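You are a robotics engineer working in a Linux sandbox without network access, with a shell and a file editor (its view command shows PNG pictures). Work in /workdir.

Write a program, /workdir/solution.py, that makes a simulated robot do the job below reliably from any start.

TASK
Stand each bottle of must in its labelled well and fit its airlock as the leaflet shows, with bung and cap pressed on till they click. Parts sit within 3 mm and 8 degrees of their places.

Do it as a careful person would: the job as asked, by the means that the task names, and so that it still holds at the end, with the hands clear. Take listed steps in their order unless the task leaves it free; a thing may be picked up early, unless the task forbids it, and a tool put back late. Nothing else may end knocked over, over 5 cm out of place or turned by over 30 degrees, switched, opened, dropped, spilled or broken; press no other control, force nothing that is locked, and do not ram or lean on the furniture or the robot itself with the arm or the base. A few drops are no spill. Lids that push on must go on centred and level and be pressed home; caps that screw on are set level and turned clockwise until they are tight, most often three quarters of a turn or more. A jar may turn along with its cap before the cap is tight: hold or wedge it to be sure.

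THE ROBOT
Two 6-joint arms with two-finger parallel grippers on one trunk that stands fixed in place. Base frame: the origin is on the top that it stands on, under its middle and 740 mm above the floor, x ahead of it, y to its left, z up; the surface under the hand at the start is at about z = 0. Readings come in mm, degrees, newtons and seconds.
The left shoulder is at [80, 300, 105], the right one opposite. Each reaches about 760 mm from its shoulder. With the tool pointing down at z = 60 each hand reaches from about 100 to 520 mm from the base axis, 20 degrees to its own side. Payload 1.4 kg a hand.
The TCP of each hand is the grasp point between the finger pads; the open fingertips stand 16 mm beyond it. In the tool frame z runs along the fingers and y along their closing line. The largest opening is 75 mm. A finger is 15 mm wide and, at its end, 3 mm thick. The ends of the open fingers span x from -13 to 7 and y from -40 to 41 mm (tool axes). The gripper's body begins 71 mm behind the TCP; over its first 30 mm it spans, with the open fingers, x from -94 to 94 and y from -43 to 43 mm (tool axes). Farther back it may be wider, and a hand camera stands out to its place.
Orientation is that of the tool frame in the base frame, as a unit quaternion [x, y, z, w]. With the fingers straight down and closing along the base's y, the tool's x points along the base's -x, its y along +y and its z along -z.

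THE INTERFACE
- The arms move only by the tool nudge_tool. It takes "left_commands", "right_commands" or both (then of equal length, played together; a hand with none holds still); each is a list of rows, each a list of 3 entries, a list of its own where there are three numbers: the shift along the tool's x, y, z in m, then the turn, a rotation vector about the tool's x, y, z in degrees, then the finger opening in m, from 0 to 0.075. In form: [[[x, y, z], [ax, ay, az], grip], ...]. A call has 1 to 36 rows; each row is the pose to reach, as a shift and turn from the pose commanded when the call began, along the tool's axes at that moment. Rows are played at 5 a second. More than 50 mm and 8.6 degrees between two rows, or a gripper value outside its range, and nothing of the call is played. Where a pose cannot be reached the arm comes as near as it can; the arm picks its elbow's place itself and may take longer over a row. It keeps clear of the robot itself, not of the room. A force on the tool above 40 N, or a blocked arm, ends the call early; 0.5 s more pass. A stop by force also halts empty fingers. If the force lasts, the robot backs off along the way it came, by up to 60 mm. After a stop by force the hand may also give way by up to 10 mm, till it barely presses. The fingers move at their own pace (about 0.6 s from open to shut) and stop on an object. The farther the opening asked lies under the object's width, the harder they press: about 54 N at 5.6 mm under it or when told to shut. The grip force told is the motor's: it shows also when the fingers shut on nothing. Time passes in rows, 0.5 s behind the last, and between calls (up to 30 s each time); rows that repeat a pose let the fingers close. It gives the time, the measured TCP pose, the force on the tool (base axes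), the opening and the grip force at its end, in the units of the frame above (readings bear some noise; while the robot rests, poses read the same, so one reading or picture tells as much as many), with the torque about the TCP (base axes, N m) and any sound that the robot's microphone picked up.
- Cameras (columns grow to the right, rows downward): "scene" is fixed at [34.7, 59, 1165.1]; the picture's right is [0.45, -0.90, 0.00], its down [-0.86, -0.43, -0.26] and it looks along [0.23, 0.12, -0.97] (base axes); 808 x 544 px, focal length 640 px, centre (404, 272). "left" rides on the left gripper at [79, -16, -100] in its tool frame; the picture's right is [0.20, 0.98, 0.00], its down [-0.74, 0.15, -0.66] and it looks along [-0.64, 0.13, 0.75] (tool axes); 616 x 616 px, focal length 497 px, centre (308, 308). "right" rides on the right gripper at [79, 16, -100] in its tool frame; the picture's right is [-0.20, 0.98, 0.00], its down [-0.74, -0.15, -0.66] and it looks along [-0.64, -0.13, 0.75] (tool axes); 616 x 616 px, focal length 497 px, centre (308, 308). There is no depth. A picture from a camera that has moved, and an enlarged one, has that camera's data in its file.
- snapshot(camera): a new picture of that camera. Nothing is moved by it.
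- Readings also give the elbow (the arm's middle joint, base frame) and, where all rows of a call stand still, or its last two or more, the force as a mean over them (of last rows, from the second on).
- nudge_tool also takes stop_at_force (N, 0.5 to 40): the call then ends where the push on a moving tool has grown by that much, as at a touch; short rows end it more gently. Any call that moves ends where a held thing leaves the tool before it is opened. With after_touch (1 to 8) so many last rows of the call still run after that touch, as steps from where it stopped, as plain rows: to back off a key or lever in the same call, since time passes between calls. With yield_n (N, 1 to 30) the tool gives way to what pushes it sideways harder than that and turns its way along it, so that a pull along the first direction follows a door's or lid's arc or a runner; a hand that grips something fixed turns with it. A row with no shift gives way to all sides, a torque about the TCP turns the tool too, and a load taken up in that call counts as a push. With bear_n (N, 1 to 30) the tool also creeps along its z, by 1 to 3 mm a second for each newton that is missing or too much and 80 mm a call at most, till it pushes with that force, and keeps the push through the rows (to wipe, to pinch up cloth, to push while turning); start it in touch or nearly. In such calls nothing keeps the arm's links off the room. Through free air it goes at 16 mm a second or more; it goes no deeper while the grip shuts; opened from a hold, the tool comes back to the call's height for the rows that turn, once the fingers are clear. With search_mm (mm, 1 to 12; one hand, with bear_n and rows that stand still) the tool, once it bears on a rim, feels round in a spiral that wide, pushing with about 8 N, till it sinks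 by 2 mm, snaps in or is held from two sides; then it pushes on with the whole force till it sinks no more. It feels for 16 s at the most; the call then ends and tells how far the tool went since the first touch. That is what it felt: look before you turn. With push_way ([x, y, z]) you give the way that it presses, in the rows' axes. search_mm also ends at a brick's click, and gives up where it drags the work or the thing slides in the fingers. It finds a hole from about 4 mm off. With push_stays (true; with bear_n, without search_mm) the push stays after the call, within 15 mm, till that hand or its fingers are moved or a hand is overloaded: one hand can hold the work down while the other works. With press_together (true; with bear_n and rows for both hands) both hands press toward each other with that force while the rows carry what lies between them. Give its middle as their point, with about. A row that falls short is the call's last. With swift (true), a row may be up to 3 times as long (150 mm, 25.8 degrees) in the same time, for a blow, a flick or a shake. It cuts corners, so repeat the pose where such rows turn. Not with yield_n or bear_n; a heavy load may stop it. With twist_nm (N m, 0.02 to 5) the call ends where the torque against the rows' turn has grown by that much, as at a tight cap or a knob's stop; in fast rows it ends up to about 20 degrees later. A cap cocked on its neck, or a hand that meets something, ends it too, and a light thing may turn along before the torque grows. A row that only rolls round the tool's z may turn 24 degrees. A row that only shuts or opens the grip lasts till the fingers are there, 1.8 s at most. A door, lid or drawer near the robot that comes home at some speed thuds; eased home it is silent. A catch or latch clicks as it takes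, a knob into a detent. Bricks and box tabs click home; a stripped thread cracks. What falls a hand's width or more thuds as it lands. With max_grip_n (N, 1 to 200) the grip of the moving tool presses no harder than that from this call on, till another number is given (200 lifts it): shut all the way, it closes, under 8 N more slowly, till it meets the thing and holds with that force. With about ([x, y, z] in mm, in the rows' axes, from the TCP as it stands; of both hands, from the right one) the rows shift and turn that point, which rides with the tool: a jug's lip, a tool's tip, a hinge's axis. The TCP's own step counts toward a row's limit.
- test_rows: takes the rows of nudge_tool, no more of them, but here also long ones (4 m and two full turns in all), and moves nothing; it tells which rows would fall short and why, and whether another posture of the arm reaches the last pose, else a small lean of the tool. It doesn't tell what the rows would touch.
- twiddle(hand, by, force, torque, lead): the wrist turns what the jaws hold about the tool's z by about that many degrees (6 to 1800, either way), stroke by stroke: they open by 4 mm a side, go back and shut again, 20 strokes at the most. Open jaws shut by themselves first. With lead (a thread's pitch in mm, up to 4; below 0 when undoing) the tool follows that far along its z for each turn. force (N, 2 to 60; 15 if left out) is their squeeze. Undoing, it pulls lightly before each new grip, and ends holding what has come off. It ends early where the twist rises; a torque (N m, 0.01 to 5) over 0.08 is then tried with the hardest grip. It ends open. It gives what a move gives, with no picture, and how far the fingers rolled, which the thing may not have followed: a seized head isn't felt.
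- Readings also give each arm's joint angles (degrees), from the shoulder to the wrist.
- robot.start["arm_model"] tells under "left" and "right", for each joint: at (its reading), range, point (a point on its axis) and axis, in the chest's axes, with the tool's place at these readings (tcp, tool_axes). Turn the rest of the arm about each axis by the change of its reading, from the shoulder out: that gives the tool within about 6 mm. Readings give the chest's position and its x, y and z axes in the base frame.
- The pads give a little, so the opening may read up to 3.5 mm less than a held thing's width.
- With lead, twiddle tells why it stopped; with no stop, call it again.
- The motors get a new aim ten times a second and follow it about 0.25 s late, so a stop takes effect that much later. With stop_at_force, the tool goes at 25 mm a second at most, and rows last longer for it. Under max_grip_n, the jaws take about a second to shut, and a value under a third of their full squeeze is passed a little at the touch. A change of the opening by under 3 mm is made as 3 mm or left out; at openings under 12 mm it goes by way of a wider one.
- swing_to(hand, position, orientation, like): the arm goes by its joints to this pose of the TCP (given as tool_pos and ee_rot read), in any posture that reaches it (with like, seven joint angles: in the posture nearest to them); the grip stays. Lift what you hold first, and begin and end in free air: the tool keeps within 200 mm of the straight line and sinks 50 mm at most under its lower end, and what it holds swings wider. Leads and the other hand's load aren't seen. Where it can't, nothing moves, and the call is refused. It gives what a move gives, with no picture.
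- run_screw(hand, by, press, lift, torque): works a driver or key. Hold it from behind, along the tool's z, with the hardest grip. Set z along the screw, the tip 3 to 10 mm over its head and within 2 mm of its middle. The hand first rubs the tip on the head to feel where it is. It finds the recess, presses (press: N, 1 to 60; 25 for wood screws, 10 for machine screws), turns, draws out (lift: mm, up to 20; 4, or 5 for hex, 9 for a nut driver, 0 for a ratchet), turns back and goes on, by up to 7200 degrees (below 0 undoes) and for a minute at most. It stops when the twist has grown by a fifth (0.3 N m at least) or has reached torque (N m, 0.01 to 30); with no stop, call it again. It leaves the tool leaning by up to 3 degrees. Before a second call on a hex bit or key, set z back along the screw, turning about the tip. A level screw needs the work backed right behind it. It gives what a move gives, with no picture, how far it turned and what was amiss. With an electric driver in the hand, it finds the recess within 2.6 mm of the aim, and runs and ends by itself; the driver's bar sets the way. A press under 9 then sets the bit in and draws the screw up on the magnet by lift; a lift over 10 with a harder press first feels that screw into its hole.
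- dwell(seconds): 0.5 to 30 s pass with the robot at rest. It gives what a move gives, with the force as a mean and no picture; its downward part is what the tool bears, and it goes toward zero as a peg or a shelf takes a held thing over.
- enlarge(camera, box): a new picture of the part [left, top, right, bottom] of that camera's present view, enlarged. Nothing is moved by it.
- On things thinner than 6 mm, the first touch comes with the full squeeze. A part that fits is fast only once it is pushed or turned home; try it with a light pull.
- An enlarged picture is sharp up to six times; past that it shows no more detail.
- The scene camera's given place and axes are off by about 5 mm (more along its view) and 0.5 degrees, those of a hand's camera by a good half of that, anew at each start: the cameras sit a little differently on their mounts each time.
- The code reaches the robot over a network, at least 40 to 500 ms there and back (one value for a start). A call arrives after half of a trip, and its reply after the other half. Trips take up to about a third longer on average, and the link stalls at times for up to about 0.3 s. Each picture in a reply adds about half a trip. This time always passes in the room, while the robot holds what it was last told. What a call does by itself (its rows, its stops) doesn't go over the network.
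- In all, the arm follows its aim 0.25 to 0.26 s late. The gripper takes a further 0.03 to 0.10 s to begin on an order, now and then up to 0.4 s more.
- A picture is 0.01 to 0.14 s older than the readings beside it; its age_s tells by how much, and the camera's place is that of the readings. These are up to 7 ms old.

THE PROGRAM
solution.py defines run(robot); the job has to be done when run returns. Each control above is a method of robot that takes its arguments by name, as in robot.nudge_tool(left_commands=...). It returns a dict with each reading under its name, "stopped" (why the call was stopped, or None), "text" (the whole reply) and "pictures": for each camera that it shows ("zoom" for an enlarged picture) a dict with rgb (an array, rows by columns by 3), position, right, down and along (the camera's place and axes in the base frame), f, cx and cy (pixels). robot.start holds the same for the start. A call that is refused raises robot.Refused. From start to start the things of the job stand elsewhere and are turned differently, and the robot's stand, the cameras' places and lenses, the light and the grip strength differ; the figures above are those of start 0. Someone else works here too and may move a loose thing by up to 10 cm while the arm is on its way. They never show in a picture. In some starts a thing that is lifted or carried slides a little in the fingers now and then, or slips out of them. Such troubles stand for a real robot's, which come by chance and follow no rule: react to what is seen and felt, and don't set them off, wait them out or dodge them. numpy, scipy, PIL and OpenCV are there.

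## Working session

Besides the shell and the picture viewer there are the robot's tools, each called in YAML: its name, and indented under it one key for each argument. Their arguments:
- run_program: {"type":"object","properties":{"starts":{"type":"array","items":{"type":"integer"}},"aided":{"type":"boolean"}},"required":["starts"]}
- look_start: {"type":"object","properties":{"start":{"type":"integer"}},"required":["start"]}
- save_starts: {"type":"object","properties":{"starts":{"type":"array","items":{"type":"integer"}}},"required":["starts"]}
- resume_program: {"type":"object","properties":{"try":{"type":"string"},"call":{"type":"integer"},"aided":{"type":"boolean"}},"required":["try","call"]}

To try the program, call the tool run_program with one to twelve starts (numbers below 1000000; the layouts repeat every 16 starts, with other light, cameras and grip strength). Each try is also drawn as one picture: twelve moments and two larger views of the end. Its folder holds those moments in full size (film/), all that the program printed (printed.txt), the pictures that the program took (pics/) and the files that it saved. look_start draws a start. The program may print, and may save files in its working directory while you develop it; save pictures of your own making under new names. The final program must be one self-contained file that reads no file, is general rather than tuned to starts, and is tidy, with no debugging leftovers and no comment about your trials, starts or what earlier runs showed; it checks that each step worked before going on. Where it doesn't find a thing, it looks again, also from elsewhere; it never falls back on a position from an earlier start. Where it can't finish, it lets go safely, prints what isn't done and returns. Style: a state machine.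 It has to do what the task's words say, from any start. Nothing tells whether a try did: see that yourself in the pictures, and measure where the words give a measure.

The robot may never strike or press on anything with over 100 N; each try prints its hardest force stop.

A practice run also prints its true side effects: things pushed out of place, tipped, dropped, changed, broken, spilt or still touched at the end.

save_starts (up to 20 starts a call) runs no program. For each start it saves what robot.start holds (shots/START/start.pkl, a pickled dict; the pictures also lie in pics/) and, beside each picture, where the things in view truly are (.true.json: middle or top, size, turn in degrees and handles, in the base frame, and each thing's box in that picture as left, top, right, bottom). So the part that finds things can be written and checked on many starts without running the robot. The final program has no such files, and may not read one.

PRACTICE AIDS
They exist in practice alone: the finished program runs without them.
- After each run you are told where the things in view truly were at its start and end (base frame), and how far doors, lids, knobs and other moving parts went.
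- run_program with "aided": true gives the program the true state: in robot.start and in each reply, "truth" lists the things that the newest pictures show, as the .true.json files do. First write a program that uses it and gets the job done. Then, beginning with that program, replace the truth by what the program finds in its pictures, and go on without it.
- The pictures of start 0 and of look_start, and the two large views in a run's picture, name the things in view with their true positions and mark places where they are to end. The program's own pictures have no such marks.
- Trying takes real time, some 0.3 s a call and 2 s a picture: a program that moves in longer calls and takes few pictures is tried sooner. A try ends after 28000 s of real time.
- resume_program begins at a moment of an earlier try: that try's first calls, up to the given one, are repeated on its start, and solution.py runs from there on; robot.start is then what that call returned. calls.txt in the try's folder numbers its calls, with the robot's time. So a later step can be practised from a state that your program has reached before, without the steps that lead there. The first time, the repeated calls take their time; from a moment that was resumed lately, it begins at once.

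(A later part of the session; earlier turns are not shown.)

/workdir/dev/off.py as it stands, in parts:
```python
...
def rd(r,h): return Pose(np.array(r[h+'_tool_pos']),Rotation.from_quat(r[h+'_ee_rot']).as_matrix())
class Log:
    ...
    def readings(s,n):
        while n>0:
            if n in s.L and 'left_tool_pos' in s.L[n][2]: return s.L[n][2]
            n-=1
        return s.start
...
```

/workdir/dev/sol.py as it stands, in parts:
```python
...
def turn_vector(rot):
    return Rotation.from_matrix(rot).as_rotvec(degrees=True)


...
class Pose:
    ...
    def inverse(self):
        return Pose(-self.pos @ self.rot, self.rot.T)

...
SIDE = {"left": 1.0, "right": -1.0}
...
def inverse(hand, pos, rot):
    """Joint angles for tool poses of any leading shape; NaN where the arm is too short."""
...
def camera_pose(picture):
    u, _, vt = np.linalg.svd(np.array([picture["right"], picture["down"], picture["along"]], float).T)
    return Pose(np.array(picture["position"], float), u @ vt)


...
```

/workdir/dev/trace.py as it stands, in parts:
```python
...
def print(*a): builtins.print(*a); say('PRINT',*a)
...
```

```bash
cd /workdir && cat src/90_job.py; cat dev/trace.py dev/x5.py dev/devlog.py
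```

```text
# ---------------------------------------------------------------------------------------------
# The job, as a state machine: each state does one step, checks it and returns the next state
# ---------------------------------------------------------------------------------------------

class Job:
    PATIENCE = 10

    def __init__(self, robot):
        self.link = Link(robot)
        self.hands = {side: Hand(self.link, side) for side in SIDE}
        self.scene = SceneCamera(self.link)
        self.planner = Planner(World(), self.hands)
        eye = camera_pose(robot.start["pictures"]["scene"]).pos
        self.parkings = {side: parking_places(hand.arm, eye) for side, hand in self.hands.items()}
        self.hand = self.hands["left"]
        self.move = self.site = None
        self.views, self.flaws = [], []
        self.setbacks = self.searches = self.attempts = self.clicks = 0

    def run(self):
        state = self.prepare
        while state is not None:
            try:
                state = state()
            except Setback as setback:
                print(f"Setback in {state.__name__}: {setback}")
                self.setbacks += 1
                state = self.remedy(state)

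    def remedy(self, state):
        """The state that follows a setback in a state."""
        if state == self.finish or self.setbacks > 2 * self.PATIENCE:
            return self.report
        if state == self.press:
            return self.release
        if state in (self.carry, self.insert, self.centre, self.lay_down) and self.hand.holds():
            return self.lift_clear
        return self.back_off

    @property
    def world(self):
        return self.planner.world

    @property
    def step(self):
        return min(self.world.built.values())

    @property
    def wary(self):
        return not self.world.wells

    def travel(self, hand, joints, wary=False):
        hand.travel(self.planner.room(hand.side, wary=wary), joints)

    def park(self, hand):
        self.travel(hand, hand.parking, self.wary)

    def use(self, side):
        """Makes way for a hand."""
        self.park(self.hands[OTHER[side]])
        self.hand = self.hands[side]

    def open_parking(self, side):
        """The parking place that leaves most of what is of interest in the scene camera's sight."""
        joints, hidden = self.parkings[side]
        return joints[(hidden @ self.world.interest + 0.002 * abs(joints - REST).sum(1)).argmin()]

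    def look(self, camera):
        """A camera's whole view, with the robot masked."""
        view = camera.look()
        view.hide_balls(MAST[:2], 10)
        for side, hand in self.hands.items():
            view.hide_balls(np.vstack([base_balls(side)] + [hand.body(1)] * (camera is not hand.camera)), 12)
        return view

    def look_down(self):
        """The scene camera's view, with the arms moved aside."""
        for side in (self.hand.side, OTHER[self.hand.side]):
            self.travel(self.hands[side], self.open_parking(side), self.wary)
        return self.look(self.scene)

    def look_from(self, sides, points, rises, rank=0, wary=True, **aim):
        """A view of points by one of these hands, the best or one further down the ranks; None if there is none."""
        options = [(rating, side, q) for side in sides for rating, q in
                   viewpoints(self.planner.free_room(side, wary=wary), self.hands[side].camera, points, rises, **aim)[:12]]
        options = sorted((option for option in options if option[0] > 0.0), key=lambda option: -option[0])
        for _, side, q in options[3 * rank:][:3]:
            self.use(side)
            self.hand.arm.grip = WIDE_OPEN
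            try:
                self.travel(self.hand, q, wary)
            except NoWay:
                continue
            return self.look(self.hand.camera)
        return None

    def look_over(self, sides, weights):
        """A hand's view of as much of the table as it can take in, going by the weights of its cells."""
        wanted = weights > 0.02 * weights.max()
        return self.look_from(sides, CELLS[wanted], (42, 90), weights=weights[wanted])

    # -- Getting to know the table

    def prepare(self):
        """Raises the hands off the table and checks their cameras."""
        for side, hand in self.hands.items():
            start, pitch = hand.arm.pose, links(side, hand.arm.joints)[2][1][:, 1]
            raised = start.turned(turn(-45 * pitch), start.pos).shifted(170 * UP)
            hand.arm.play([start.shifted(20 * UP)] + [raised] * 4)
            calibrated = hand.camera.calibrate()
            hand.parking = self.open_parking(side)
            self.park(hand)
            if not calibrated and not hand.camera.calibrate():
                print(f"The {side} camera is taken to sit as told.")
        return self.survey

    def survey(self):
        """Maps the table roughly from above, with the arms moved aside in turn."""
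        for _ in range(2):
            self.views.append(self.look_down())
            self.world.review(self.views[-1])
            if not self.world.missing():
                break
        return self.explore

    def explore(self):
        """Has each hand look over its part of the table until it has seen enough things to be calibrated by."""
        for side in SIDE:
            weights = within_reach(side) * (0.3 + self.world.interest + near([thing.middle for thing in self.world.things()], 50))
            found = 0
            for count in range(9):
                view = self.look_over([side], weights)
                if view is None:
                    break
                self.world.spot(view)
                self.views.append(view)
                weights[cells_shown(view)] *= 0.2
                found += sum(thing.quality > 0.4 for thing in view.found)
                if count >= 4 and found >= 12:
                    break
        return self.calibrate

    def calibrate(self):
        """Finds the errors of the arms' readings and of the scene camera, then draws the map anew."""
        cameras = [self.scene] + [hand.camera for hand in self.hands.values()]
        adjust(cameras, self.views)
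        for view in self.views:
            self.world.spot(view)
        adjust(cameras, self.views)
        self.planner.world = World()
        for view in self.views:
            self.world.merge(view)
        for view in self.views[::-1]:
            if self.world.holder is not None and not self.world.wells:
                self.world.read_wells(view)
        self.park(self.hand)
        return self.choose

    def search(self):
        """Looks for what is missing, by the hands and from above, first where it is likeliest to be."""
        self.world.interest = self.world.interest ** 0.4
        if self.world.holder is not None and "holder" in self.world.missing():
            self.world.interest[near(self.world.holder.middle, 200)] += 3.0
        for count in range(14):
            view = self.look_down() if count % 5 == 2 else self.look_over(SIDE, self.world.interest)
            if view is not None:
                self.world.review(view)
            if not self.lacking():
                break
        self.park(self.hand)
        return self.choose

    def read_wells(self):
        """Reads the holder's labels, which are on one of its long sides."""
        nearer = np.sign(self.world.holder.pose.local(np.zeros(3))[1])
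        for rank, side in itertools.product(range(4), (nearer, -nearer)):
            holder = self.world.holder.pose
            dots = holder.apply(np.vstack([label(well, side)[0][::4] for well in WELLS]))
            facing = side * holder.rot[:, 1]
            view = self.look_from(SIDE, dots + 12 * facing, (28, 72), rank, wary=rank < 1, facing=facing)
            if view is not None:
                self.world.review(view)
                self.world.read_wells(view)
            if self.world.wells:
                self.park(self.hand)
                return self.choose
        raise Setback("the labels cannot be read")

    def lacking(self):
        """Whether the holder or a piece that this step needs is not on the map."""
        needed = {"holder"} | {self.world.name(flavour, self.step) for flavour in FLAVOURS}
        return bool(needed.intersection(self.world.missing()))

    def choose(self):
        if self.step == len(STEPS) or self.setbacks > self.PATIENCE:
            return self.finish
        self.world.review(self.look(self.scene))
        if self.lacking() and self.searches < 2:
            self.searches += 1
            return self.search
        if self.world.holder is not None and not self.world.wells:
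            return self.read_wells
        waiting = [flavour for flavour in FLAVOURS if self.world.built[flavour] == self.step]
        self.move = self.planner.choose(waiting, self.step) if self.world.wells else None
        if self.move is None:
            self.setbacks += 3
            return self.search
        self.attempts = 0
        return self.fetch

    # -- Moving one piece

    def fetch(self):
        """Takes the chosen thing and lifts it."""
        thing, stance = self.move.thing, self.move.pick
        self.use(stance.hand)
        hand = self.hand
        self.planner.tried.append(stance)
        hand.arm.grip = PIECES[thing.name].opening
        self.travel(hand, hand.arm.solve(backed(stance.tool, STAND_OFF)))
        try:
            pose = hand.find(thing)
        except Setback:
            self.world.lose(thing)
            self.world.review(self.look(hand.camera))
            raise
        hand.shut(thing.name, hand.straddle(thing.name, thing.shape, pose, stance.tilt))
        self.world.others.remove(thing)
        hand.lift()
        self.planner.tried.pop()
        return self.carry if self.move.flavour else self.lay_down

    def carry(self):
        """Carries the load to just above its seat and finds what it is to sit on."""
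        hand, flavour, step = self.hand, self.move.flavour, self.step
        seat, below = self.world.seat(flavour, step), self.world.support(flavour, step)
        stance = self.planner.seatings(flavour, step).get((hand.side, self.move.put.tilt), self.move.put)
        above = seat.shifted((hand.piece.clear + LEEWAY) * UP)
        self.use(hand.side)
        self.travel(hand, hand.arm.solve(hand.reachable(carried_to(stance.tool, hand.load.pose, above), above.pos)))
        standing = self.world.standing_on(flavour, step)
        lookouts = self.planner.lookouts(stance, flavour) if below is self.world.holder else []
        if lookouts:
            watcher = self.hands[OTHER[hand.side]]
            self.travel(watcher, lookouts[3 * self.attempts % len(lookouts)][1])
            self.site = WatchedSite(hand, below, seat, standing, watcher)
        else:
            self.site = Site(hand, below, seat, standing)
        hand.measure(self.site, 16.0)
        self.clicks = self.link.clicks
        return self.insert

    def insert(self):
        self.hand.insert(self.site)
        return self.seating(self.hand.piece)

    def seating(self, piece):
        return self.press if piece.clicks else self.centre if piece.play else self.release

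    def centre(self):
        self.hand.centre(self.site)
        return self.release

    def press(self):
        self.hand.press(self.site, self.clicks)
        return self.release

    def release(self):
        if not self.hand.piece.play and not self.hand.piece.clicks:
            self.hand.push(self.site, 1.0)
        self.hand.let_go()
        self.hand.withdraw(RETREAT)
        return self.verify

    def verify(self):
        """Checks that the piece sits well and has clicked if it should; if not, takes hold of it again."""
        hand, name, flavour = self.hand, self.move.thing.name, self.move.flavour
        piece = PIECES[name]
        pose, well_seated = hand.inspect(name, self.site)
        done = self.link.clicks > self.clicks if piece.clicks else well_seated
        self.attempts += 1
        if not done and self.attempts < 4:
            hand.shut(name, hand.straddle(name, piece.shown, pose, self.move.put.tilt))
            hand.arm.carry(piece.weight)
            if hand.measure(self.site, inserted=True)[2] > 5:
                return self.lift_clear
            hand.aim_at_seat(self.site)
            return self.press if piece.clicks else self.centre if piece.play else self.insert
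        if not done and piece.shape is BOTTLE:
            raise Setback(f"the {name} must does not stand well in its well")
        if not done:
            self.flaws.append(f"the {STEPS[self.step]} of the {flavour} must is not quite home")
        self.world.built[flavour] += 1
        self.setbacks = self.searches = 0
        self.use(hand.side)
        return self.choose

    def lay_down(self):
        """Puts the load on a free spot of the table, from where it can be taken in a better way."""
        hand, goal = self.hand, self.move.goal
        name = hand.load.name
        tool = carried_to(self.move.put.tool, hand.load.pose, goal.shifted(45 * UP))
        self.travel(hand, hand.arm.solve(hand.reachable(tool, tool.pos)))
        pose = hand.set_down(goal)
        hand.let_go()
        self.world.others.append(Thing(name, goal.shifted((pose.pos - goal.pos) * [1, 1, 0]), 0.7, 4.0))
        hand.withdraw(STAND_OFF)
        self.setbacks += 1
        return self.choose

    # -- Setbacks and the end

    def lift_clear(self):
        """Raises the load off its seat; then tries again or lays it down."""
        hand = self.hand
        hand.arm.carry(hand.piece.weight)
        hand.rise((hand.piece.clear + 15) * UP * (hand.arm.pose.pos[2] < 260))
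        self.use(hand.side)
        self.world.review(self.look(self.scene))
        self.attempts += 1
        if self.move.flavour and self.attempts < 4 and self.setbacks <= self.PATIENCE:
            return self.carry
        self.planner.tried.append(self.move.put)
        self.move = self.planner.laying(self.move.thing, (hand.side, self.move.put.tilt)) or self.move
        return self.carry if self.move.flavour else self.lay_down

    def back_off(self):
        """Frees the hand and takes it out of the way."""
        hand = self.hand
        if hand.holds() and self.move.thing not in self.world.others and self.setbacks < 2 * self.PATIENCE:
            return self.lift_clear
        hand.let_go()
        if self.planner.room(hand.side).gap(hand.arm.joints, hand.balls()) < 10:
            hand.withdraw(RETREAT)
        self.park(hand)
        return self.choose

    def finish(self):
        for hand in (self.hand, self.hands[OTHER[self.hand.side]]):
            self.park(hand)
        return self.report

    def report(self):
        undone = [f"the {flavour} must lacks: {', '.join(('place in its well',) + STEPS[1:] if not built else STEPS[built:])}"
                  for flavour, built in self.world.built.items() if built < len(STEPS)]
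        print("Not done: " + "; ".join(undone + self.flaws) if undone or self.flaws else "All three airlocks are fitted.")


def run(robot):
    Job(robot).run()
# ---- development tracing ----
import os, functools
NM={'bottle holder':'holder','airlock holder':'rack','leaflet':'leaflet','rubber bung':'bung','airlock cup':'cup','airlock bell':'bell','airlock cap':'cap','plum must bottle':'plum','grape must bottle':'grape','quince must bottle':'quince'}
def print(*a): builtins.print(*a); say('PRINT',*a)
_last=[None,None]; _depth=[0]; JOB=[None]
def shape_name(s):
    for n in ('BOTTLE','BUNG','CUP','BELL','CAP','HOLDER'):
        if s is globals()[n]: return n
    return '~'+shape_name(s.solid)
def _drawn(f):
    def g(view,shape,pose,*a,**k):
        _depth[0]+=1
        try: r=f(view,shape,pose,*a,**k)
        finally: _depth[0]-=1
        if _depth[0]==0:
            if _last[0] is not view.rgb: _last[:]=view.rgb,np.clip(view.rgb[...,::-1]*1.2,0,255).astype(np.uint8)
            im=_last[1]; px=traced(view,shape,r.pose,max(9/view.scale(r.pose.pos),.3))[1]
            for p in px[view.shows(px)]: cv2.circle(im,tuple(np.round(p*8).astype(int).tolist()),9,(0,255,0),-1,cv2.LINE_AA,3)
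            o=im[::-1,::-1].copy(); cv2.putText(o,'s%.2f'%r.support,(5,50),0,.7,(0,255,255),2); os.makedirs('fit',exist_ok=True); cv2.imwrite('fit/%04d.jpg'%_N[0],o)
            c=shape.pivot
            say('    fit',shape_name(shape),'s%.2f v%.2f'%(r.support,r.sight),'at',r.pose.along(c).round(1),'lean',np.degrees(r.pose.axis[:2]).round(1),'moved %.1f %.1f'%(norm(r.pose.along(c)-pose.along(c)),angle_between(r.pose.axis,pose.axis)))
        return r
    return g
locate=_drawn(locate); track=_drawn(track)
def _after(cls,name,note):
    f=getattr(cls,name)
    @functools.wraps(f)
    def g(self,*a,**k):
        r=f(self,*a,**k); note(self,r,*a,**k); return r
    setattr(cls,name,g)
def _state(name):
    f=getattr(Job,name)
    @functools.wraps(f)
    def g(self):
        JOB[0]=self; say('STATE',name,'t=%.0f'%self.link.readings['time_s'])
        if name=='choose': snap(self)
        if name=='calibrate' and DUMP: dump_views(self)
        if name==STOP_AT[0] and STOP_AT[1](self): return None
        return f(self)
    setattr(Job,name,g)
def _enc(o):
    if isinstance(o,Pose): return ('P',o.pos,o.rot)
    if isinstance(o,Thing): return ('T',o.name,_enc(o.pose),o.quality,o.blur,o.overhead)
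    return {k:_enc(v) for k,v in o.items()} if isinstance(o,dict) else [_enc(v) for v in o] if isinstance(o,(list,tuple)) else o
def _dec(o):
    if isinstance(o,tuple): return Pose(*o[1:]) if o[0]=='P' else Thing(o[1],_dec(o[2]),*o[3:])
    return {k:_dec(v) for k,v in o.items()} if isinstance(o,dict) else [_dec(v) for v in o] if isinstance(o,list) else o
def snap(job):
    os.makedirs('state',exist_ok=True)
    H={s:[{k:v for k,v in vars(o).items() if k not in('link','arm','camera')} for o in (h,h.arm,h.camera)] for s,h in job.hands.items()}
    pickle.dump(_enc([H,vars(job.world),job.hand.side,job.scene.error]),open('state/%04d.pkl'%_N[0],'wb'))
def restore(job,path):
    H,W,side,err=_dec(pickle.load(open(path,'rb')))
    for s,h in job.hands.items():
        for o,d in zip((h,h.arm,h.camera),H[s]): vars(o).update(d)
        h.camera.error=h.arm.zero
    vars(job.world).update(W); job.hand=job.hands[side]; job.scene.error=err
def dump_views(job):
    V=[dict(src='scene' if not v.close else v.camera.arm.hand,told=_enc(v.told),joints=v.joints,rgb=v.rgb.astype(np.float16),hidden=np.packbits(v.hidden>0),optics=(v.focal,v.centre,v.size)) for v in job.views]
    pickle.dump(V,open('views.pkl','wb'))
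for _n in ('prepare','survey','explore','calibrate','search','read_wells','choose','fetch','carry','insert','centre','press','release','verify','lay_down','lift_clear','back_off','finish'):
    if hasattr(Job,_n): _state(_n)
def _map(W): return ' '.join('%s%s(%d,%d)%.2f'%(t.name,'~'*int(t.lying),*t.middle[:2],t.quality) for t in [W.holder]+W.others if t)
_prev=[[]]
def _reviewed(W,r,view):
    now=[t for t in [W.holder]+W.others if t]; old=_prev[0]
    new=[t for t in now if not any(n==t.name and norm(m-t.middle)<8 for n,m in old)]; gone=[(n,m) for n,m in old if not any(n==t.name and norm(m-t.middle)<8 for t in now)]
    say('  map +',' '.join('%s%s(%d,%d)%.2f'%(t.name,'~'*int(t.lying),*t.middle[:2],t.quality) for t in new),'-',' '.join('%s(%d,%d)'%(n,*m[:2]) for n,m in gone),'missing',W.missing())
    _prev[0]=[(t.name,t.middle) for t in now]
    im=view.rgb[...,::-1].astype(np.uint8).copy(); im[view.hidden>0]=im[view.hidden>0]//4*3
    for t in now:
        p=view.project(t.middle).astype(int)
        if abs(p).max()<5000: cv2.putText(im,'%s%.1f'%(t.name[:3],t.quality),(int(p[0]),int(p[1])),0,.8,(0,255,0),2)
    os.makedirs('map',exist_ok=True); cv2.imwrite('map/%04d.jpg'%_N[0],im,[1,70])
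_after(World,'review',_reviewed)
_adj=adjust
def adjust(cams,views):
    _adj(cams,views); say('  ADJUST',*[c.error.round(1) for c in cams],[len(v.found) for v in views])
_after(Planner,'choose',lambda s,m,*a: say('  MOVE',None if m is None else '%s %s %s tilt %d cost %.1f+%.1f -> %s %s'%(m.thing.name,m.thing.middle.round(),m.pick.hand,m.pick.tilt,m.pick.cost,m.put.cost,m.flavour,m.goal.pos.round())))
_after(Hand,'measure',lambda s,r,*a,**k: say('  measure',r,'opening',s.arm.opening))
_after(Hand,'shut',lambda s,r,*a: say('  shut',s.arm.opening,s.arm.reading('grasp_force'),'lever',s.arm.lever))
_after(Hand,'push',lambda s,r,site,F: say('  push',F,s.arm.reading('contact_force'),s.arm.opening))
_after(Hand,'inspect',lambda s,r,name,site: say('  INSPECT',name,site.miss(r[0],PIECES[name].shown.above)[0],site.beside(r[0])[:2] if name in FLAVOURS else '','ang %.1f'%angle_between(r[0].axis,site.pose.axis),r[1]))
_after(Site,'beside',lambda s,r,*a: say('  beside',r))
_after(Arm,'trim',lambda s,r,point,goal,*a: say('    trim',(s.pose.apply(point)-goal).round(1)))
_after(HandCamera,'calibrate',lambda s,r: say('  calib',r,s.mount.pos-s.told.pos))
_after(World,'read_wells',lambda s,r,*a: say('  wells',s.wells))
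_after(Arm,'stroke',lambda s,r,q,way,F: say('  stroke',F,s.reading('contact_force'),s.opening))
_after(Hand,'find',lambda s,r,t: say('  FOUND',t.name,(r.along(t.shape.pivot)-t.pose.along(t.shape.pivot)).round(1),'lean',np.degrees(r.axis[:2]).round(1),'blur %.1f'%t.blur))
_sp=World.spot
def _spot(W,view):
    _depth[0]+=1
    try: _sp(W,view)
    finally: _depth[0]-=1
World.spot=_spot
_fo=flavour_of
def flavour_of(view,pose):
    yaw=np.array([heading(pose.pos-view.eye.pos)]); foot=pose.along(90)-90*UP
    say('  flavour',[round(float(rating(view,KINDS[f].probes[:2],foot[None],yaw,False)[0]),2) for f in FLAVOURS]); return _fo(view,pose)
RESUME=None; DUMP=False; STOP_AT=(None,None)
def run(robot):
    job=Job(robot)
    try:
        if RESUME:
            restore(job,'/workdir/runs/'+RESUME+'.pkl'); job.prepare=job.choose
        job.run()
    except Exception:
        import traceback; say(traceback.format_exc()); raise
    finally: save_log(robot)
DUMP=True; STOP_AT=('choose',lambda job:True)
# ---- development logging ----
import sys, pickle, builtins, time as _time
sys.path.insert(0,'/workdir/dev')
np.set_printoptions(precision=2,suppress=True,linewidth=170)
_LOG=[]; _out=open('dev.txt','w'); _N=[0]
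def say(*a): builtins.print('[%d]'%_N[0],*a,file=_out,flush=True)
_call=Link.call
def _logged(self,control,**k):
    _N[0]+=1
    try: r=_call(self,control,**k)
    except Exception as e: say('EXC',control,repr(e)); raise
    d=dict(r)
    if 'pictures' in d: d['pictures']={c:{**p,'rgb':cv2.imencode('.png',p['rgb'])[1] if KEEP_PICS else None} for c,p in d['pictures'].items()}
    _LOG.append((_N[0],control,k,d))
    if 'left_tool_pos' in r:
        extra=[l for l in r['text'].split('\n') if not l.startswith(('left_','right_','chest','time_s','left joints','right joints','head pan'))]
        if extra or r['stopped']: say('   text:',r['stopped'],extra)
    return r
KEEP_PICS=False
Link.call=_logged
def save_log(robot):
    pickle.dump((robot.start,_LOG),open('log.pkl','wb'))
def truth(link,name=None):
    for n,c,k,r in _LOG[::-1]:
        if 'truth' in r: return [t for t in r['truth'] if name is None or name in t['name']]
    return [t for t in link.robot.start.get('truth',[]) if name is None or name in t['name']]
```

```bash
cd /workdir && cat dev/t20.py dev/vw.py dev/ed.py dev/build.py; ls runs | tail -20; cat dev/sv.py | head -40
```

```text
from off import *
def cal(p,tool,opening,R=(15,12,15),pen=0.0004):
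    told=tool.inverse()@camera_pose(p); view=View(p,told=told); fingers=Fingers(opening)
    points,_,normals=traced(view,fingers,Pose(np.zeros(3)),1.0)
    local=lattice(np.arange(-8,8.1,.8),np.arange(-8,8.1,.8),np.arange(-18,18.1,2))
    shifts=local@told.rot.T
    pixels=view.project(points+shifts[:,None])
    light=cv2.GaussianBlur(np.log(view.rgb.mean(2)+20),(0,0),2.0)
    contrast=np.minimum(abs(view.lookup(light,pixels+3*normals)-view.lookup(light,pixels-3*normals)),.5).mean(1)
    guess=Pose(shifts[(contrast-pen*norm(local*[1,1,.5])**2).argmax()])
    r=fit(view,fingers,guess,[3,3,3,.1,.1,.1],(1.5,1.0,.7,.5))
    return r.support,r.pose.pos@told.rot
for d in sorted(glob.glob('/workdir/runs/0[23][29 0]_*')):
    try: L=Log(d.split('/')[-1])
    except Exception: continue
    for h in SIDE:
        out=[]
        for n,(c,k,r) in L.L.items():
            if n<16 and c=='snapshot' and k['camera']==h:
                s,p=cal(L.pic(n),rd(L.readings(n),h),L.readings(n)[h+'_opening']); out.append('%.2f %s'%(s,p.round(1)))
        print(d[-8:],h[0],*out)
from off import *
import sv
from types import SimpleNamespace as NS
def dec(o): return Pose(*o[1:])
class HC(HandCamera):
    def __init__(s,h): s.arm=NS(hand=h); s.error=np.zeros(6)
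def load_views(run):
    d=glob.glob('/workdir/runs/%s*'%run)[0]; cams={'scene':SceneCamera(None),'left':HC('left'),'right':HC('right')}; V=[]
    for r in pickle.load(open(d+'/views.pkl','rb')):
        f,c,size=r['optics']; v=View({'rgb':r['rgb'],'f':f,'cx':c[0]+.5,'cy':c[1]+.5},cams[r['src']],dec(r['told']),r['joints'])
        v.rgb=r['rgb'].astype(np.float32); v.hidden=np.unpackbits(r['hidden'])[:size[0]*size[1]].reshape(size[::-1]).copy(); v.src=r['src']; V.append(v.place())
    return list(cams.values()),V,int(d.split('start')[1])
def pic(v,things=(),size=None,gain=1.2):
    im=np.clip(v.rgb[...,::-1]*gain,0,255).astype(np.uint8); im[v.hidden>0]=im[v.hidden>0]//4*3
    for t in things:
        px=traced(v,t.shape,t.pose,max(6/v.scale(t.pose.pos),.3))[1]
        for p in px[v.shows(px)]: cv2.circle(im,tuple(np.round(p*8).astype(int).tolist()),8,(0,255,0),-1,cv2.LINE_AA,3)
    if v.close: im=im[::-1,::-1].copy()
    for t in things:
        p=v.project(t.middle); p=v.size-p if v.close else p
        cv2.putText(im,'%s%.1f'%(t.name[:3],t.quality),(int(p[0]),int(p[1])),0,.9,(0,255,255),2)
    return im
def found(v): return [replace(t,pose=v.eye@t.pose) for t in v.found]
def truth(start):
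    out=[]
    for u in sv.LAY[str(start%16)]:
        n=sv.NM[u['name']]; c=np.array(u['centre']); lying=c[2]<u['size'][2]/2-5
        out.append(NS(name=n,middle=c,yaw=u['yaw'],lying=lying,pose=Pose(c-[0,0,u['size'][2]/2],about(2,u['yaw']))))
    return out
if __name__=='__main__':
    cams,V,st=load_views(sys.argv[1]); W=World()
    if len(sys.argv)>2:
        for v in V: W.spot(v)
        adjust(cams,V)
    for v in V: W.spot(v)
    sheet([pic(v,found(v)) for v in V if v.close],5,380); sheet([pic(v,found(v)) for v in V if not v.close],1,1300,'/workdir/v/b.png')
def sub(path,old,new,count=1):
    path='/workdir/'+path; s=open(path).read(); assert old in s,(path,old); open(path,'w').write(s.replace(old,new,count))
def cut(path,start,end,new):
    path='/workdir/'+path; s=open(path).read(); a=s.index(start); b=s.index(end,a+1) if end else len(s); open(path,'w').write(s[:a]+new+s[b:])
import glob,sys
def build(tail=None,out='/workdir/solution.py'):
    s=''.join(open(f).read() for f in sorted(glob.glob('/workdir/src/*.py')))
    if tail: s+='\n\n'+''.join(open('/workdir/dev/'+t).read()+'\n' for t in tail)
    open(out,'w').write(s.rstrip()+'\n')
if __name__=='__main__':
    build(None,'/workdir/dev/sol.py'); build(sys.argv[1:] or None)
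022_start35
022_start36
022_start37
022_start38
022_start39
027_start37
028_start33
029_start35
030_start103
030_start104
030_start106
030_start110
030_start111
030_start112
030_start114
030_start117
030_start118
030_start121
030_start131
030_start164
import sys; sys.path.insert(0,'/workdir/dev')
from sol import *
import data,time
from mont import mont
np.set_printoptions(precision=2,suppress=True,linewidth=170)
LAY=data.layouts()
NM={'bottle holder':'holder','airlock holder':'rack','leaflet':'leaflet','rubber bung':'bung','airlock cup':'cup','airlock bell':'bell','airlock cap':'cap','plum must bottle':'plum','grape must bottle':'grape','quince must bottle':'quince'}
def mosaic(whole,tiles):
    big=np.zeros((1088,1616,3),np.uint8); f=2*whole['f']
    for t in tiles:
        k=f/t['f']; M=np.array([[k,0,808-.5-k*(t['cx']-.5)],[0,k,544-.5-k*(t['cy']-.5)]])
        cv2.warpAffine(t['rgb'],M,(1616,1088),big,cv2.INTER_LINEAR,cv2.BORDER_TRANSPARENT)
    return {**whole,'rgb':big,'f':f,'cx':808,'cy':544}
def hide_arms(v,r):
    for h in SIDE:
        q=np.delete(r[h+'_joint angles'],2); C,R=body_balls(h,q,hand_balls(h,75)); C=np.vstack([C,arm_root(h),arm_root(h)-[0,0,60],[0,0,20]]); R=np.r_[R,50,45,55]
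        for c,rr in zip(C,R):
            if v.eye.local(c)[2]>60: cv2.circle(v.hidden,tuple(v.project(c).astype(int).tolist()),int((rr+10)*v.scale(c)*1.1),1,-1)
def scenes():
    for d in data.survey_dirs():
        st,log=data.load_log(d); s=int(d.split('start')[1]); rd=log[17][3]
        v=View(mosaic(log[18][3]['pictures']['scene'],[r['pictures']['zoom'] for n,c,k,r in log[19:23]])); hide_arms(v,rd); v.tint=v.table_colour()
        yield s,v
def canvas(v,shade=True):
    im=v.rgb[...,::-1].astype(np.uint8).copy()
    if shade: im[v.hidden>0]//=2
    return im
def dots(im,px,col=(0,255,0),r=1):
    for p in px:
        if np.isfinite(p).all() and abs(p).max()<9000: cv2.circle(im,tuple(np.round(p*8).astype(int).tolist()),int(8*r),col,-1,cv2.LINE_AA,3)
    return im
```

```bash
cd /workdir && cat dev/off.py && cat > dev/t21.py <<'E'
from off import *
L=Log(sys.argv[1])
last={}
rows=[]
for n,(c,k,r) in list(L.L.items())[:int(sys.argv[3])]:
    if n<int(sys.argv[2]): continue
    if 'left_tool_pos' in r:
        print(n,c,list(k)[:2],'t',r['time_s'],r['left_tool_pos'],r['right_tool_pos'])
    elif 'pictures' in r:
        p=list(r['pictures'].values())[0]; h=k['camera']
        if h=='scene': continue
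        R=L.readings(n); m=rd(R,h).inverse()@camera_pose(p)
        print(n,c,h,'mount',m.pos.round(2),'keys',[x for x in r if x not in('pictures','text')],p.get('age_s'),r['text'][:100].replace('\n',' '))
E
python3 dev/t21.py 029_start35 0 70
```

```text
import sys; sys.path.insert(0,'/workdir/dev')
from sol import *
import pickle,json,glob
np.set_printoptions(precision=2,suppress=True,linewidth=170)
def rd(r,h): return Pose(np.array(r[h+'_tool_pos']),Rotation.from_quat(r[h+'_ee_rot']).as_matrix())
class Log:
    def __init__(s,run):
        s.start,L=pickle.load(open(glob.glob('/workdir/runs/%s*'%run)[0]+'/log.pkl','rb')); s.L={n:(c,k,r) for n,c,k,r in L}
        s.dir=glob.glob('/workdir/runs/%s*'%run)[0]; files=[f for f in sorted(glob.glob(s.dir+'/pics/*.png'),key=lambda f:int(f.split('/')[-1].split('_')[0])) if '/000_' not in f]
        s.files=dict(zip([n for n,c,k,r in L if c in('snapshot','enlarge')],files))
    def pic(s,n):
        p=dict(list(s.L[n][2]['pictures'].values())[0]); p['rgb']=cv2.imdecode(p['rgb'],1) if p['rgb'] is not None else cv2.imread(s.files[n])[...,::-1].copy(); return p
    def readings(s,n):
        while n>0:
            if n in s.L and 'left_tool_pos' in s.L[n][2]: return s.L[n][2]
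            n-=1
        return s.start
    def view(s,n,mount_shift=(0,0,0),tint=None):
        h=s.L[n][1]['camera']; p=s.pic(n)
        if h=='scene': v=View(p); v.tint=tint; return v
        r=s.readings(n); tool=rd(r,h); eye=camera_pose(p)
        v=View(p,eye.shifted(tool.rot@np.array(mount_shift,float))); v.tool=tool; v.tint=None if tint is None else np.array(tint)
        v.doubt=np.array([10,10,8,3,3,8]); v.hide([tool.apply(c) for c in Fingers(r[h+'_opening']).hulls()],.7); return v
def draw(v,items,gain=1.2,flip=True):
    im=np.clip(v.rgb[...,::-1]*gain,0,255).astype(np.uint8)
    for shape,pose in items:
        px=traced(v,shape,pose,max(6/v.scale(pose.pos),.3))[1]
        for p in px[v.shows(px)]: cv2.circle(im,tuple(np.round(p*8).astype(int).tolist()),8,(0,255,0),-1,cv2.LINE_AA,3)
    return im[::-1,::-1].copy() if flip else im
def sheet(ims,cols,size,path='/workdir/v/a.png'):
    ims=[cv2.resize(i,(size,size*i.shape[0]//i.shape[1]),interpolation=cv2.INTER_AREA) for i in ims]
    H=max(i.shape[0] for i in ims); ims=[cv2.copyMakeBorder(i,0,H-i.shape[0],0,0,0) for i in ims]
    ims+=[ims[0]*0]*(-len(ims)%cols); cv2.imwrite(path,np.vstack([np.hstack(ims[i:i+cols]) for i in range(0,len(ims),cols)]))
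1 snapshot left mount [  77.99  -14.84 -100.04] keys ['stopped', 'taken'] 0.024 taken
2 snapshot right mount [ 78.7   16.84 -99.98] keys ['stopped', 'taken'] 0.034 taken
3 nudge_tool ['left_commands'] t 3.1 [396.6, 294.7, 285.7] [397.9, -293.8, 126.4]
4 snapshot left mount [ 78.06 -15.24 -99.66] keys ['stopped', 'taken'] 0.042 taken
5 nudge_tool ['left_commands'] t 8.0 [448.2, 276.8, 582.1] [397.9, -293.8, 126.4]
6 nudge_tool ['right_commands'] t 10.7 [448.3, 277.2, 582.0] [396.4, -293.7, 294.4]
7 snapshot right mount [ 78.27  16.6  -99.95] keys ['stopped', 'taken'] 0.019 taken
8 nudge_tool ['right_commands'] t 18.2 [448.4, 277.3, 581.8] [389.3, -278.2, 749.6]
16 nudge_tool ['right_commands'] t 31.4 [448.6, 277.3, 581.6] [415.3, -277.6, 483.4]
24 nudge_tool ['right_commands'] t 43.0 [448.8, 277.2, 581.5] [387.7, -278.3, 751.2]
25 nudge_tool ['left_commands'] t 48.9 [277.8, 187.3, 204.9] [387.5, -278.7, 751.4]
26 snapshot left mount [  78.43  -15.09 -100.15] keys ['stopped', 'taken'] 0.013 taken
27 nudge_tool ['left_commands'] t 54.8 [175.3, 98.5, 211.0] [387.4, -278.7, 751.5]
28 snapshot left mount [  80.01  -15.71 -100.03] keys ['stopped', 'taken'] 0.033 taken
29 nudge_tool ['left_commands'] t 63.2 [228.4, 228.6, 220.6] [387.3, -278.8, 751.7]
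30 snapshot left mount [ 77.65 -15.55 -99.91] keys ['stopped', 'taken'] 0.033 taken
31 nudge_tool ['left_commands'] t 67.7 [225.2, 106.5, 214.5] [387.2, -278.8, 751.7]
32 snapshot left mount [  77.19  -15.67 -100.76] keys ['stopped', 'taken'] 0.045 taken
33 nudge_tool ['left_commands'] t 71.4 [144.2, -5.3, 275.4] [387.2, -278.8, 751.8]
34 snapshot left mount [  77.51  -16.31 -101.14] keys ['stopped', 'taken'] 0.04 taken
35 nudge_tool ['left_commands'] t 79.1 [194.9, 23.8, 221.5] [387.0, -278.8, 751.9]
36 snapshot left mount [  79.44  -15.49 -100.7 ] keys ['stopped', 'taken'] 0.041 taken
37 nudge_tool ['left_commands'] t 84.9 [376.5, 106.2, 266.1] [386.9, -278.8, 752.0]
38 snapshot left mount [ 79.55 -17.55 -99.47] keys ['stopped', 'taken'] 0.04 taken
39 nudge_tool ['left_commands'] t 93.7 [202.6, -52.2, 221.7] [386.8, -278.7, 752.1]
40 nudge_tool ['left_commands'] t 97.5 [196.0, -65.0, 231.4] [386.8, -278.7, 752.1]
41 snapshot left mount [  77.69  -15.73 -100.93] keys ['stopped', 'taken'] 0.039 taken
42 nudge_tool ['left_commands'] t 100.9 [178.7, -134.3, 220.9] [386.5, -278.6, 752.2]
43 snapshot left mount [  77.77  -15.65 -100.83] keys ['stopped', 'taken'] 0.017 taken
44 nudge_tool ['left_commands'] t 109.6 [450.5, 276.9, 578.6] [386.5, -278.6, 752.3]
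45 nudge_tool ['right_commands'] t 117.5 [450.4, 276.8, 579.1] [152.3, -111.3, 222.5]
46 snapshot right mount [  78.32   16.36 -100.27] keys ['stopped', 'taken'] 0.035 taken
47 nudge_tool ['right_commands'] t 126.3 [450.1, 276.9, 579.6] [290.6, -330.8, 242.6]
48 nudge_tool ['right_commands'] t 131.3 [450.0, 277.0, 579.8] [214.3, -501.4, 282.9]
49 snapshot right mount [  79.01   16.46 -100.36] keys ['stopped', 'taken'] 0.048 taken
50 nudge_tool ['right_commands'] t 138.8 [450.0, 277.0, 580.1] [230.7, -259.4, 218.6]
51 snapshot right mount [  79.09   16.43 -100.76] keys ['stopped', 'taken'] 0.042 taken
52 nudge_tool ['right_commands'] t 143.8 [449.9, 277.0, 580.2] [169.7, -124.6, 230.6]
53 snapshot right mount [  79.03   16.77 -100.17] keys ['stopped', 'taken'] 0.034 taken
54 nudge_tool ['right_commands'] t 152.8 [449.9, 277.1, 580.5] [204.1, 6.3, 245.6]
55 nudge_tool ['right_commands'] t 155.1 [449.9, 277.1, 580.5] [202.8, 28.6, 248.0]
56 snapshot right mount [  78.77   15.68 -100.24] keys ['stopped', 'taken'] 0.039 taken
57 nudge_tool ['right_commands'] t 184.3 [449.8, 277.3, 580.8] [380.9, -283.2, 754.7]
65 nudge_tool ['left_commands'] t 197.7 [355.5, 165.9, 234.6] [380.5, -283.1, 755.0]
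66 snapshot left mount [  79.89  -15.28 -100.49] keys ['stopped', 'taken'] 0.032 taken
67 nudge_tool ['left_commands'] t 203.9 [440.7, 271.3, 591.8] [380.3, -283.2, 755.2]
68 nudge_tool ['right_commands'] t 211.8 [440.7, 271.4, 592.0] [117.6, 44.2, 256.2]
69 nudge_tool ['right_commands'] t 212.6 [440.7, 271.4, 592.0] [118.6, 44.2, 256.2]
70 snapshot right mount [  78.89   16.85 -100.36] keys ['stopped', 'taken'] 0.042 taken
```

```bash
cd /workdir && ls runs | head -60 | tr '\n' ' '; python3 dev/t21.py 021 20 110 | cut -c1-130
```

```text
002_start1 003_start1 004_start12 005_start12 006_start0 006_start3 006_start4 006_start5 007_start0 007_start5 008_start16 008_start19 008_start20 008_start21 008_start23 008_start24 008_start25 008_start30 009_start16 009_start19 010_start17 010_start18 010_start20 010_start21 010_start22 010_start23 010_start24 010_start25 010_start26 010_start27 010_start28 010_start29 011_start30 011_start31 012_start12 013_start12 014_start12 015_start12 016_start12 017_start12 018_start12 019_start12 020_start44 021_start44 022_start32 022_start33 022_start34 022_start35 022_start36 022_start37 022_start38 022_start39 027_start37 028_start33 029_start35 030_start103 030_start104 030_start106 030_start110 030_start111 21 nudge_tool ['left_commands'] t 43.0 [287.5, 295.3, 647.6] [258.5, -302.4, 441.8]
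22 nudge_tool ['left_commands'] t 44.1 [284.0, 297.2, 648.2] [258.6, -302.4, 441.7]
23 nudge_tool ['right_commands'] t 52.0 [285.1, 297.7, 646.7] [290.0, -296.9, 651.8]
24 nudge_tool ['right_commands'] t 53.0 [285.1, 297.7, 646.7] [290.7, -297.1, 649.5]
35 nudge_tool ['left_commands'] t 70.7 [259.1, 301.8, 440.2] [287.5, -297.5, 653.1]
36 nudge_tool ['left_commands'] t 71.8 [258.6, 301.9, 440.7] [287.4, -297.5, 653.1]
37 nudge_tool ['right_commands'] t 78.9 [258.9, 301.9, 440.3] [189.0, -108.7, 128.6]
38 snapshot right mount [  78.92   16.88 -100.55] keys ['stopped', 'taken'] 0.047 taken
39 nudge_tool ['right_commands'] t 86.2 [258.9, 302.1, 439.9] [258.5, -299.1, 440.4]
45 nudge_tool ['left_commands'] t 101.9 [464.4, 137.3, 199.5] [258.9, -299.8, 440.0]
46 enlarge left mount [  80.31  -17.   -101.32] keys ['stopped', '2.18 times; it has an f, cx and cy of its own'] 0.026 2.18 times
47 nudge_tool ['left_commands'] t 105.3 [486.5, 126.4, 166.9] [259.0, -299.8, 439.9]
48 nudge_tool ['left_commands'] t 107.0 [486.6, 125.9, 164.6] [259.0, -299.8, 439.9]
49 nudge_tool ['left_commands'] t 108.6 [485.7, 125.8, 164.2] [259.1, -299.8, 439.8]
50 nudge_tool ['left_commands'] t 110.3 [485.8, 126.2, 163.1] [259.1, -299.8, 439.8]
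51 enlarge left mount [  80.28  -16.85 -101.3 ] keys ['stopped', '2.07 times; it has an f, cx and cy of its own'] 0.036 2.07 times
52 nudge_tool ['left_commands'] t 113.7 [501.5, 119.2, 139.1] [259.2, -299.8, 439.8]
53 nudge_tool ['left_commands'] t 115.4 [501.8, 120.1, 139.0] [259.2, -299.8, 439.7]
54 nudge_tool ['left_commands'] t 117.0 [500.1, 121.2, 138.4] [259.2, -299.8, 439.7]
55 nudge_tool ['left_commands'] t 118.7 [500.5, 121.0, 138.7] [259.3, -299.8, 439.7]
56 enlarge left mount [  80.31  -16.9  -101.29] keys ['stopped', '1.69 times; it has an f, cx and cy of its own'] 0.022 1.69 times
57 nudge_tool ['left_commands', 'max_grip_n'] t 121.1 [500.5, 121.1, 138.6] [259.3, -299.8, 439.6]
58 nudge_tool ['left_commands'] t 122.5 [500.5, 121.1, 138.6] [259.4, -299.8, 439.6]
59 nudge_tool ['left_commands'] t 125.0 [499.1, 119.9, 184.0] [259.4, -299.8, 439.6]
60 enlarge left mount [  80.21  -16.69 -101.37] keys ['stopped', '1.73 times; it has an f, cx and cy of its own'] 0.019 1.73 times
61 nudge_tool ['left_commands'] t 131.4 [299.7, -117.9, 201.7] [259.5, -299.7, 439.5]
62 nudge_tool ['right_commands'] t 140.0 [299.5, -118.1, 201.3] [195.6, -223.4, 264.3]
63 nudge_tool ['right_commands'] t 143.4 [299.4, -118.4, 201.0] [172.4, -204.1, 209.4]
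64 enlarge right mount [  78.55   16.47 -100.96] keys ['stopped', '1.33 times; it has an f, cx and cy of its own'] 0.024 1.33 time
65 nudge_tool ['left_commands'] t 146.2 [300.8, -122.5, 185.1] [172.1, -203.9, 209.4]
66 nudge_tool ['left_commands'] t 147.9 [300.4, -122.5, 185.1] [172.1, -203.9, 209.3]
67 nudge_tool ['left_commands'] t 149.5 [300.3, -122.4, 185.0] [172.1, -203.9, 209.3]
68 nudge_tool ['left_commands'] t 151.2 [300.4, -122.3, 184.9] [172.1, -203.9, 209.2]
69 enlarge right mount [  78.83   16.57 -100.8 ] keys ['stopped', '1.42 times; it has an f, cx and cy of its own'] 0.044 1.42 time
70 nudge_tool ['left_commands'] t 153.7 [299.2, -121.1, 183.3] [172.5, -204.4, 209.1]
71 nudge_tool ['left_commands'] t 155.3 [299.9, -122.1, 184.1] [172.5, -204.4, 209.1]
72 nudge_tool ['left_commands'] t 157.0 [300.0, -122.8, 180.5] [172.6, -204.5, 209.1]
73 enlarge right mount [  78.69   16.18 -101.11] keys ['stopped', '1.44 times; it has an f, cx and cy of its own'] 0.031 1.44 time
74 nudge_tool ['left_commands'] t 159.5 [300.7, -122.3, 180.6] [172.4, -204.2, 209.0]
75 enlarge right mount [  78.84   16.08 -101.02] keys ['stopped', '1.43 times; it has an f, cx and cy of its own'] 0.016 1.43 time
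76 nudge_tool ['left_commands'] t 163.0 [299.5, -121.8, 151.8] [172.4, -204.2, 208.9]
77 enlarge right mount [  78.84   16.08 -101.02] keys ['stopped', '1.42 times; it has an f, cx and cy of its own'] 0.028 1.42 time
78 nudge_tool ['left_commands'] t 165.4 [299.2, -121.7, 151.7] [172.3, -204.2, 208.7]
79 nudge_tool ['left_commands'] t 167.0 [299.2, -121.6, 151.7] [172.3, -204.2, 208.7]
80 nudge_tool ['left_commands'] t 168.7 [299.0, -121.7, 151.7] [172.3, -204.3, 208.6]
81 nudge_tool ['left_commands'] t 170.3 [299.0, -121.6, 151.7] [172.3, -204.3, 208.6]
82 nudge_tool ['left_commands'] t 172.0 [299.2, -120.3, 151.0] [172.3, -204.3, 208.6]
83 enlarge right mount [  78.67   15.74 -101.08] keys ['stopped', '1.43 times; it has an f, cx and cy of its own'] 0.037 1.43 time
84 nudge_tool ['left_commands'] t 174.5 [299.3, -119.5, 156.0] [172.3, -204.3, 208.5]
85 nudge_tool ['left_commands'] t 176.2 [298.8, -119.8, 156.0] [172.3, -204.3, 208.5]
86 nudge_tool ['left_commands'] t 177.8 [298.6, -120.1, 155.9] [172.3, -204.3, 208.4]
87 nudge_tool ['left_commands'] t 179.4 [298.7, -120.0, 155.8] [172.3, -204.3, 208.4]
88 nudge_tool ['left_commands'] t 181.3 [299.2, -119.9, 151.1] [172.3, -204.3, 208.4]
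89 enlarge right mount [  78.66   16.14 -101.13] keys ['stopped', '1.43 times; it has an f, cx and cy of its own'] 0.04 1.43 times
90 nudge_tool ['left_commands'] t 183.5 [298.6, -119.6, 150.3] [172.3, -204.3, 208.3]
91 nudge_tool ['left_commands', 'max_grip_n'] t 185.1 [299.0, -119.3, 150.5] [172.3, -204.3, 208.3]
92 nudge_tool ['left_commands'] t 186.2 [299.0, -119.3, 150.5] [172.3, -204.3, 208.3]
93 nudge_tool ['left_commands'] t 188.6 [286.1, -100.1, 172.2] [172.3, -204.3, 208.3]
94 enlarge right mount [  78.63   16.52 -100.88] keys ['stopped', '1.43 times; it has an f, cx and cy of its own'] 0.023 1.43 time
95 nudge_tool ['right_commands'] t 197.5 [286.3, -100.4, 173.0] [289.2, -310.9, 427.2]
96 nudge_tool ['right_commands'] t 199.7 [286.4, -100.5, 173.2] [261.4, -300.2, 440.2]
102 nudge_tool ['left_commands'] t 215.0 [309.8, 362.8, 208.9] [262.1, -299.7, 439.3]
103 enlarge left mount [  80.3   -15.28 -101.44] keys ['stopped', '2.22 times; it has an f, cx and cy of its own'] 0.024 2.22 time
104 nudge_tool ['left_commands'] t 218.8 [337.4, 377.6, 160.8] [262.2, -299.7, 439.2]
105 nudge_tool ['left_commands'] t 220.4 [336.2, 376.6, 162.2] [262.3, -299.7, 439.1]
106 nudge_tool ['left_commands'] t 222.1 [337.0, 376.7, 162.8] [262.3, -299.7, 439.1]
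107 enlarge left mount [  80.03  -15.43 -101.24] keys ['stopped', '2.09 times; it has an f, cx and cy of its own'] 0.03 2.09 times
108 nudge_tool ['left_commands'] t 225.6 [352.3, 380.8, 138.3] [262.4, -299.7, 438.9]
109 nudge_tool ['left_commands'] t 227.2 [352.4, 380.6, 138.4] [262.5, -299.7, 438.9]
110 nudge_tool ['left_commands'] t 228.9 [352.5, 380.3, 138.4] [262.5, -299.7, 438.8]
```

```bash
cd /workdir && cat > dev/t21.py <<'E'
from off import *
for run in sys.argv[1:]:
  L=Log(run)
  for hand in SIDE:
    A=[];B=[];W=[]
    for n,(c,k,r) in L.L.items():
        if 'left_tool_pos' not in r and 'pictures' in r and k['camera']==hand:
            p=list(r['pictures'].values())[0]; T=rd(L.readings(n),hand); m=T.inverse()@camera_pose(p)
            A.append(np.hstack([np.eye(3),T.rot.T])); B.append(m.pos); W.append(m.rot)
    if len(A)<5: continue
    A=np.vstack(A); B=np.concatenate(B); x=np.linalg.lstsq(A,B,rcond=None)[0]
    w=np.array([turn_vector(r@W[0].T) for r in W])
    print(run,hand,len(W),'sd',B.reshape(-1,3).std(0),'m',x[:3],'delta',x[3:],'resid',(B-A@x).reshape(-1,3).std(0),'rot sd',w.std(0))
E
python3 dev/t21.py 021 029_start35 030_start164 028 027 022_start32
```

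```text
021 left 115 sd [0.64 0.87 0.4 ] m [  78.63  -16.31 -100.21] delta [-2.05  0.21  0.02] resid [0.16 0.19 0.17] rot sd [0.05 0.05 0.04]
021 right 108 sd [0.18 0.28 0.17] m [ 78.96  16.29 -99.81] delta [-0.45 -0.18  0.86] resid [0.16 0.19 0.16] rot sd [0.05 0.04 0.04]
029_start35 left 48 sd [0.96 0.63 0.39] m [  78.7   -16.33 -100.19] delta [0.59 1.32 0.02] resid [0.16 0.19 0.21] rot sd [0.04 0.05 0.06]
029_start35 right 36 sd [0.37 0.39 0.25] m [  78.65   16.28 -100.01] delta [-0.08  0.37  0.41] resid [0.17 0.2  0.24] rot sd [0.07 0.06 0.05]
030_start164 left 7 sd [0.69 0.6  0.19] m [  78.75  -16.19 -100.17] delta [-1.25  0.2  -0.04] resid [0.13 0.21 0.14] rot sd [0.1  0.07 0.07]
030_start164 right 8 sd [0.31 0.31 0.14] m [  78.71   16.34 -100.05] delta [-0.38 -0.16  0.31] resid [0.2  0.2  0.15] rot sd [0.1  0.09 0.06]Traceback (most recent call last):
  File "/workdir/dev/t21.py", line 3, in <module>
    L=Log(run)
  File "/workdir/dev/off.py", line 8, in __init__
    s.start,L=pickle.load(open(glob.glob('/workdir/runs/%s*'%run)[0]+'/log.pkl','rb')); s.L={n:(c,k,r) for n,c,k,r in L}
                          ~~~~^^^^^^^^^^^^^^^^^^^^^^^^^^^^^^^^^^^^^^^^^^^^^^^^^^^^^^^
FileNotFoundError: [Errno 2] No such file or directory: '/workdir/runs/028_start33/log.pkl'
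```

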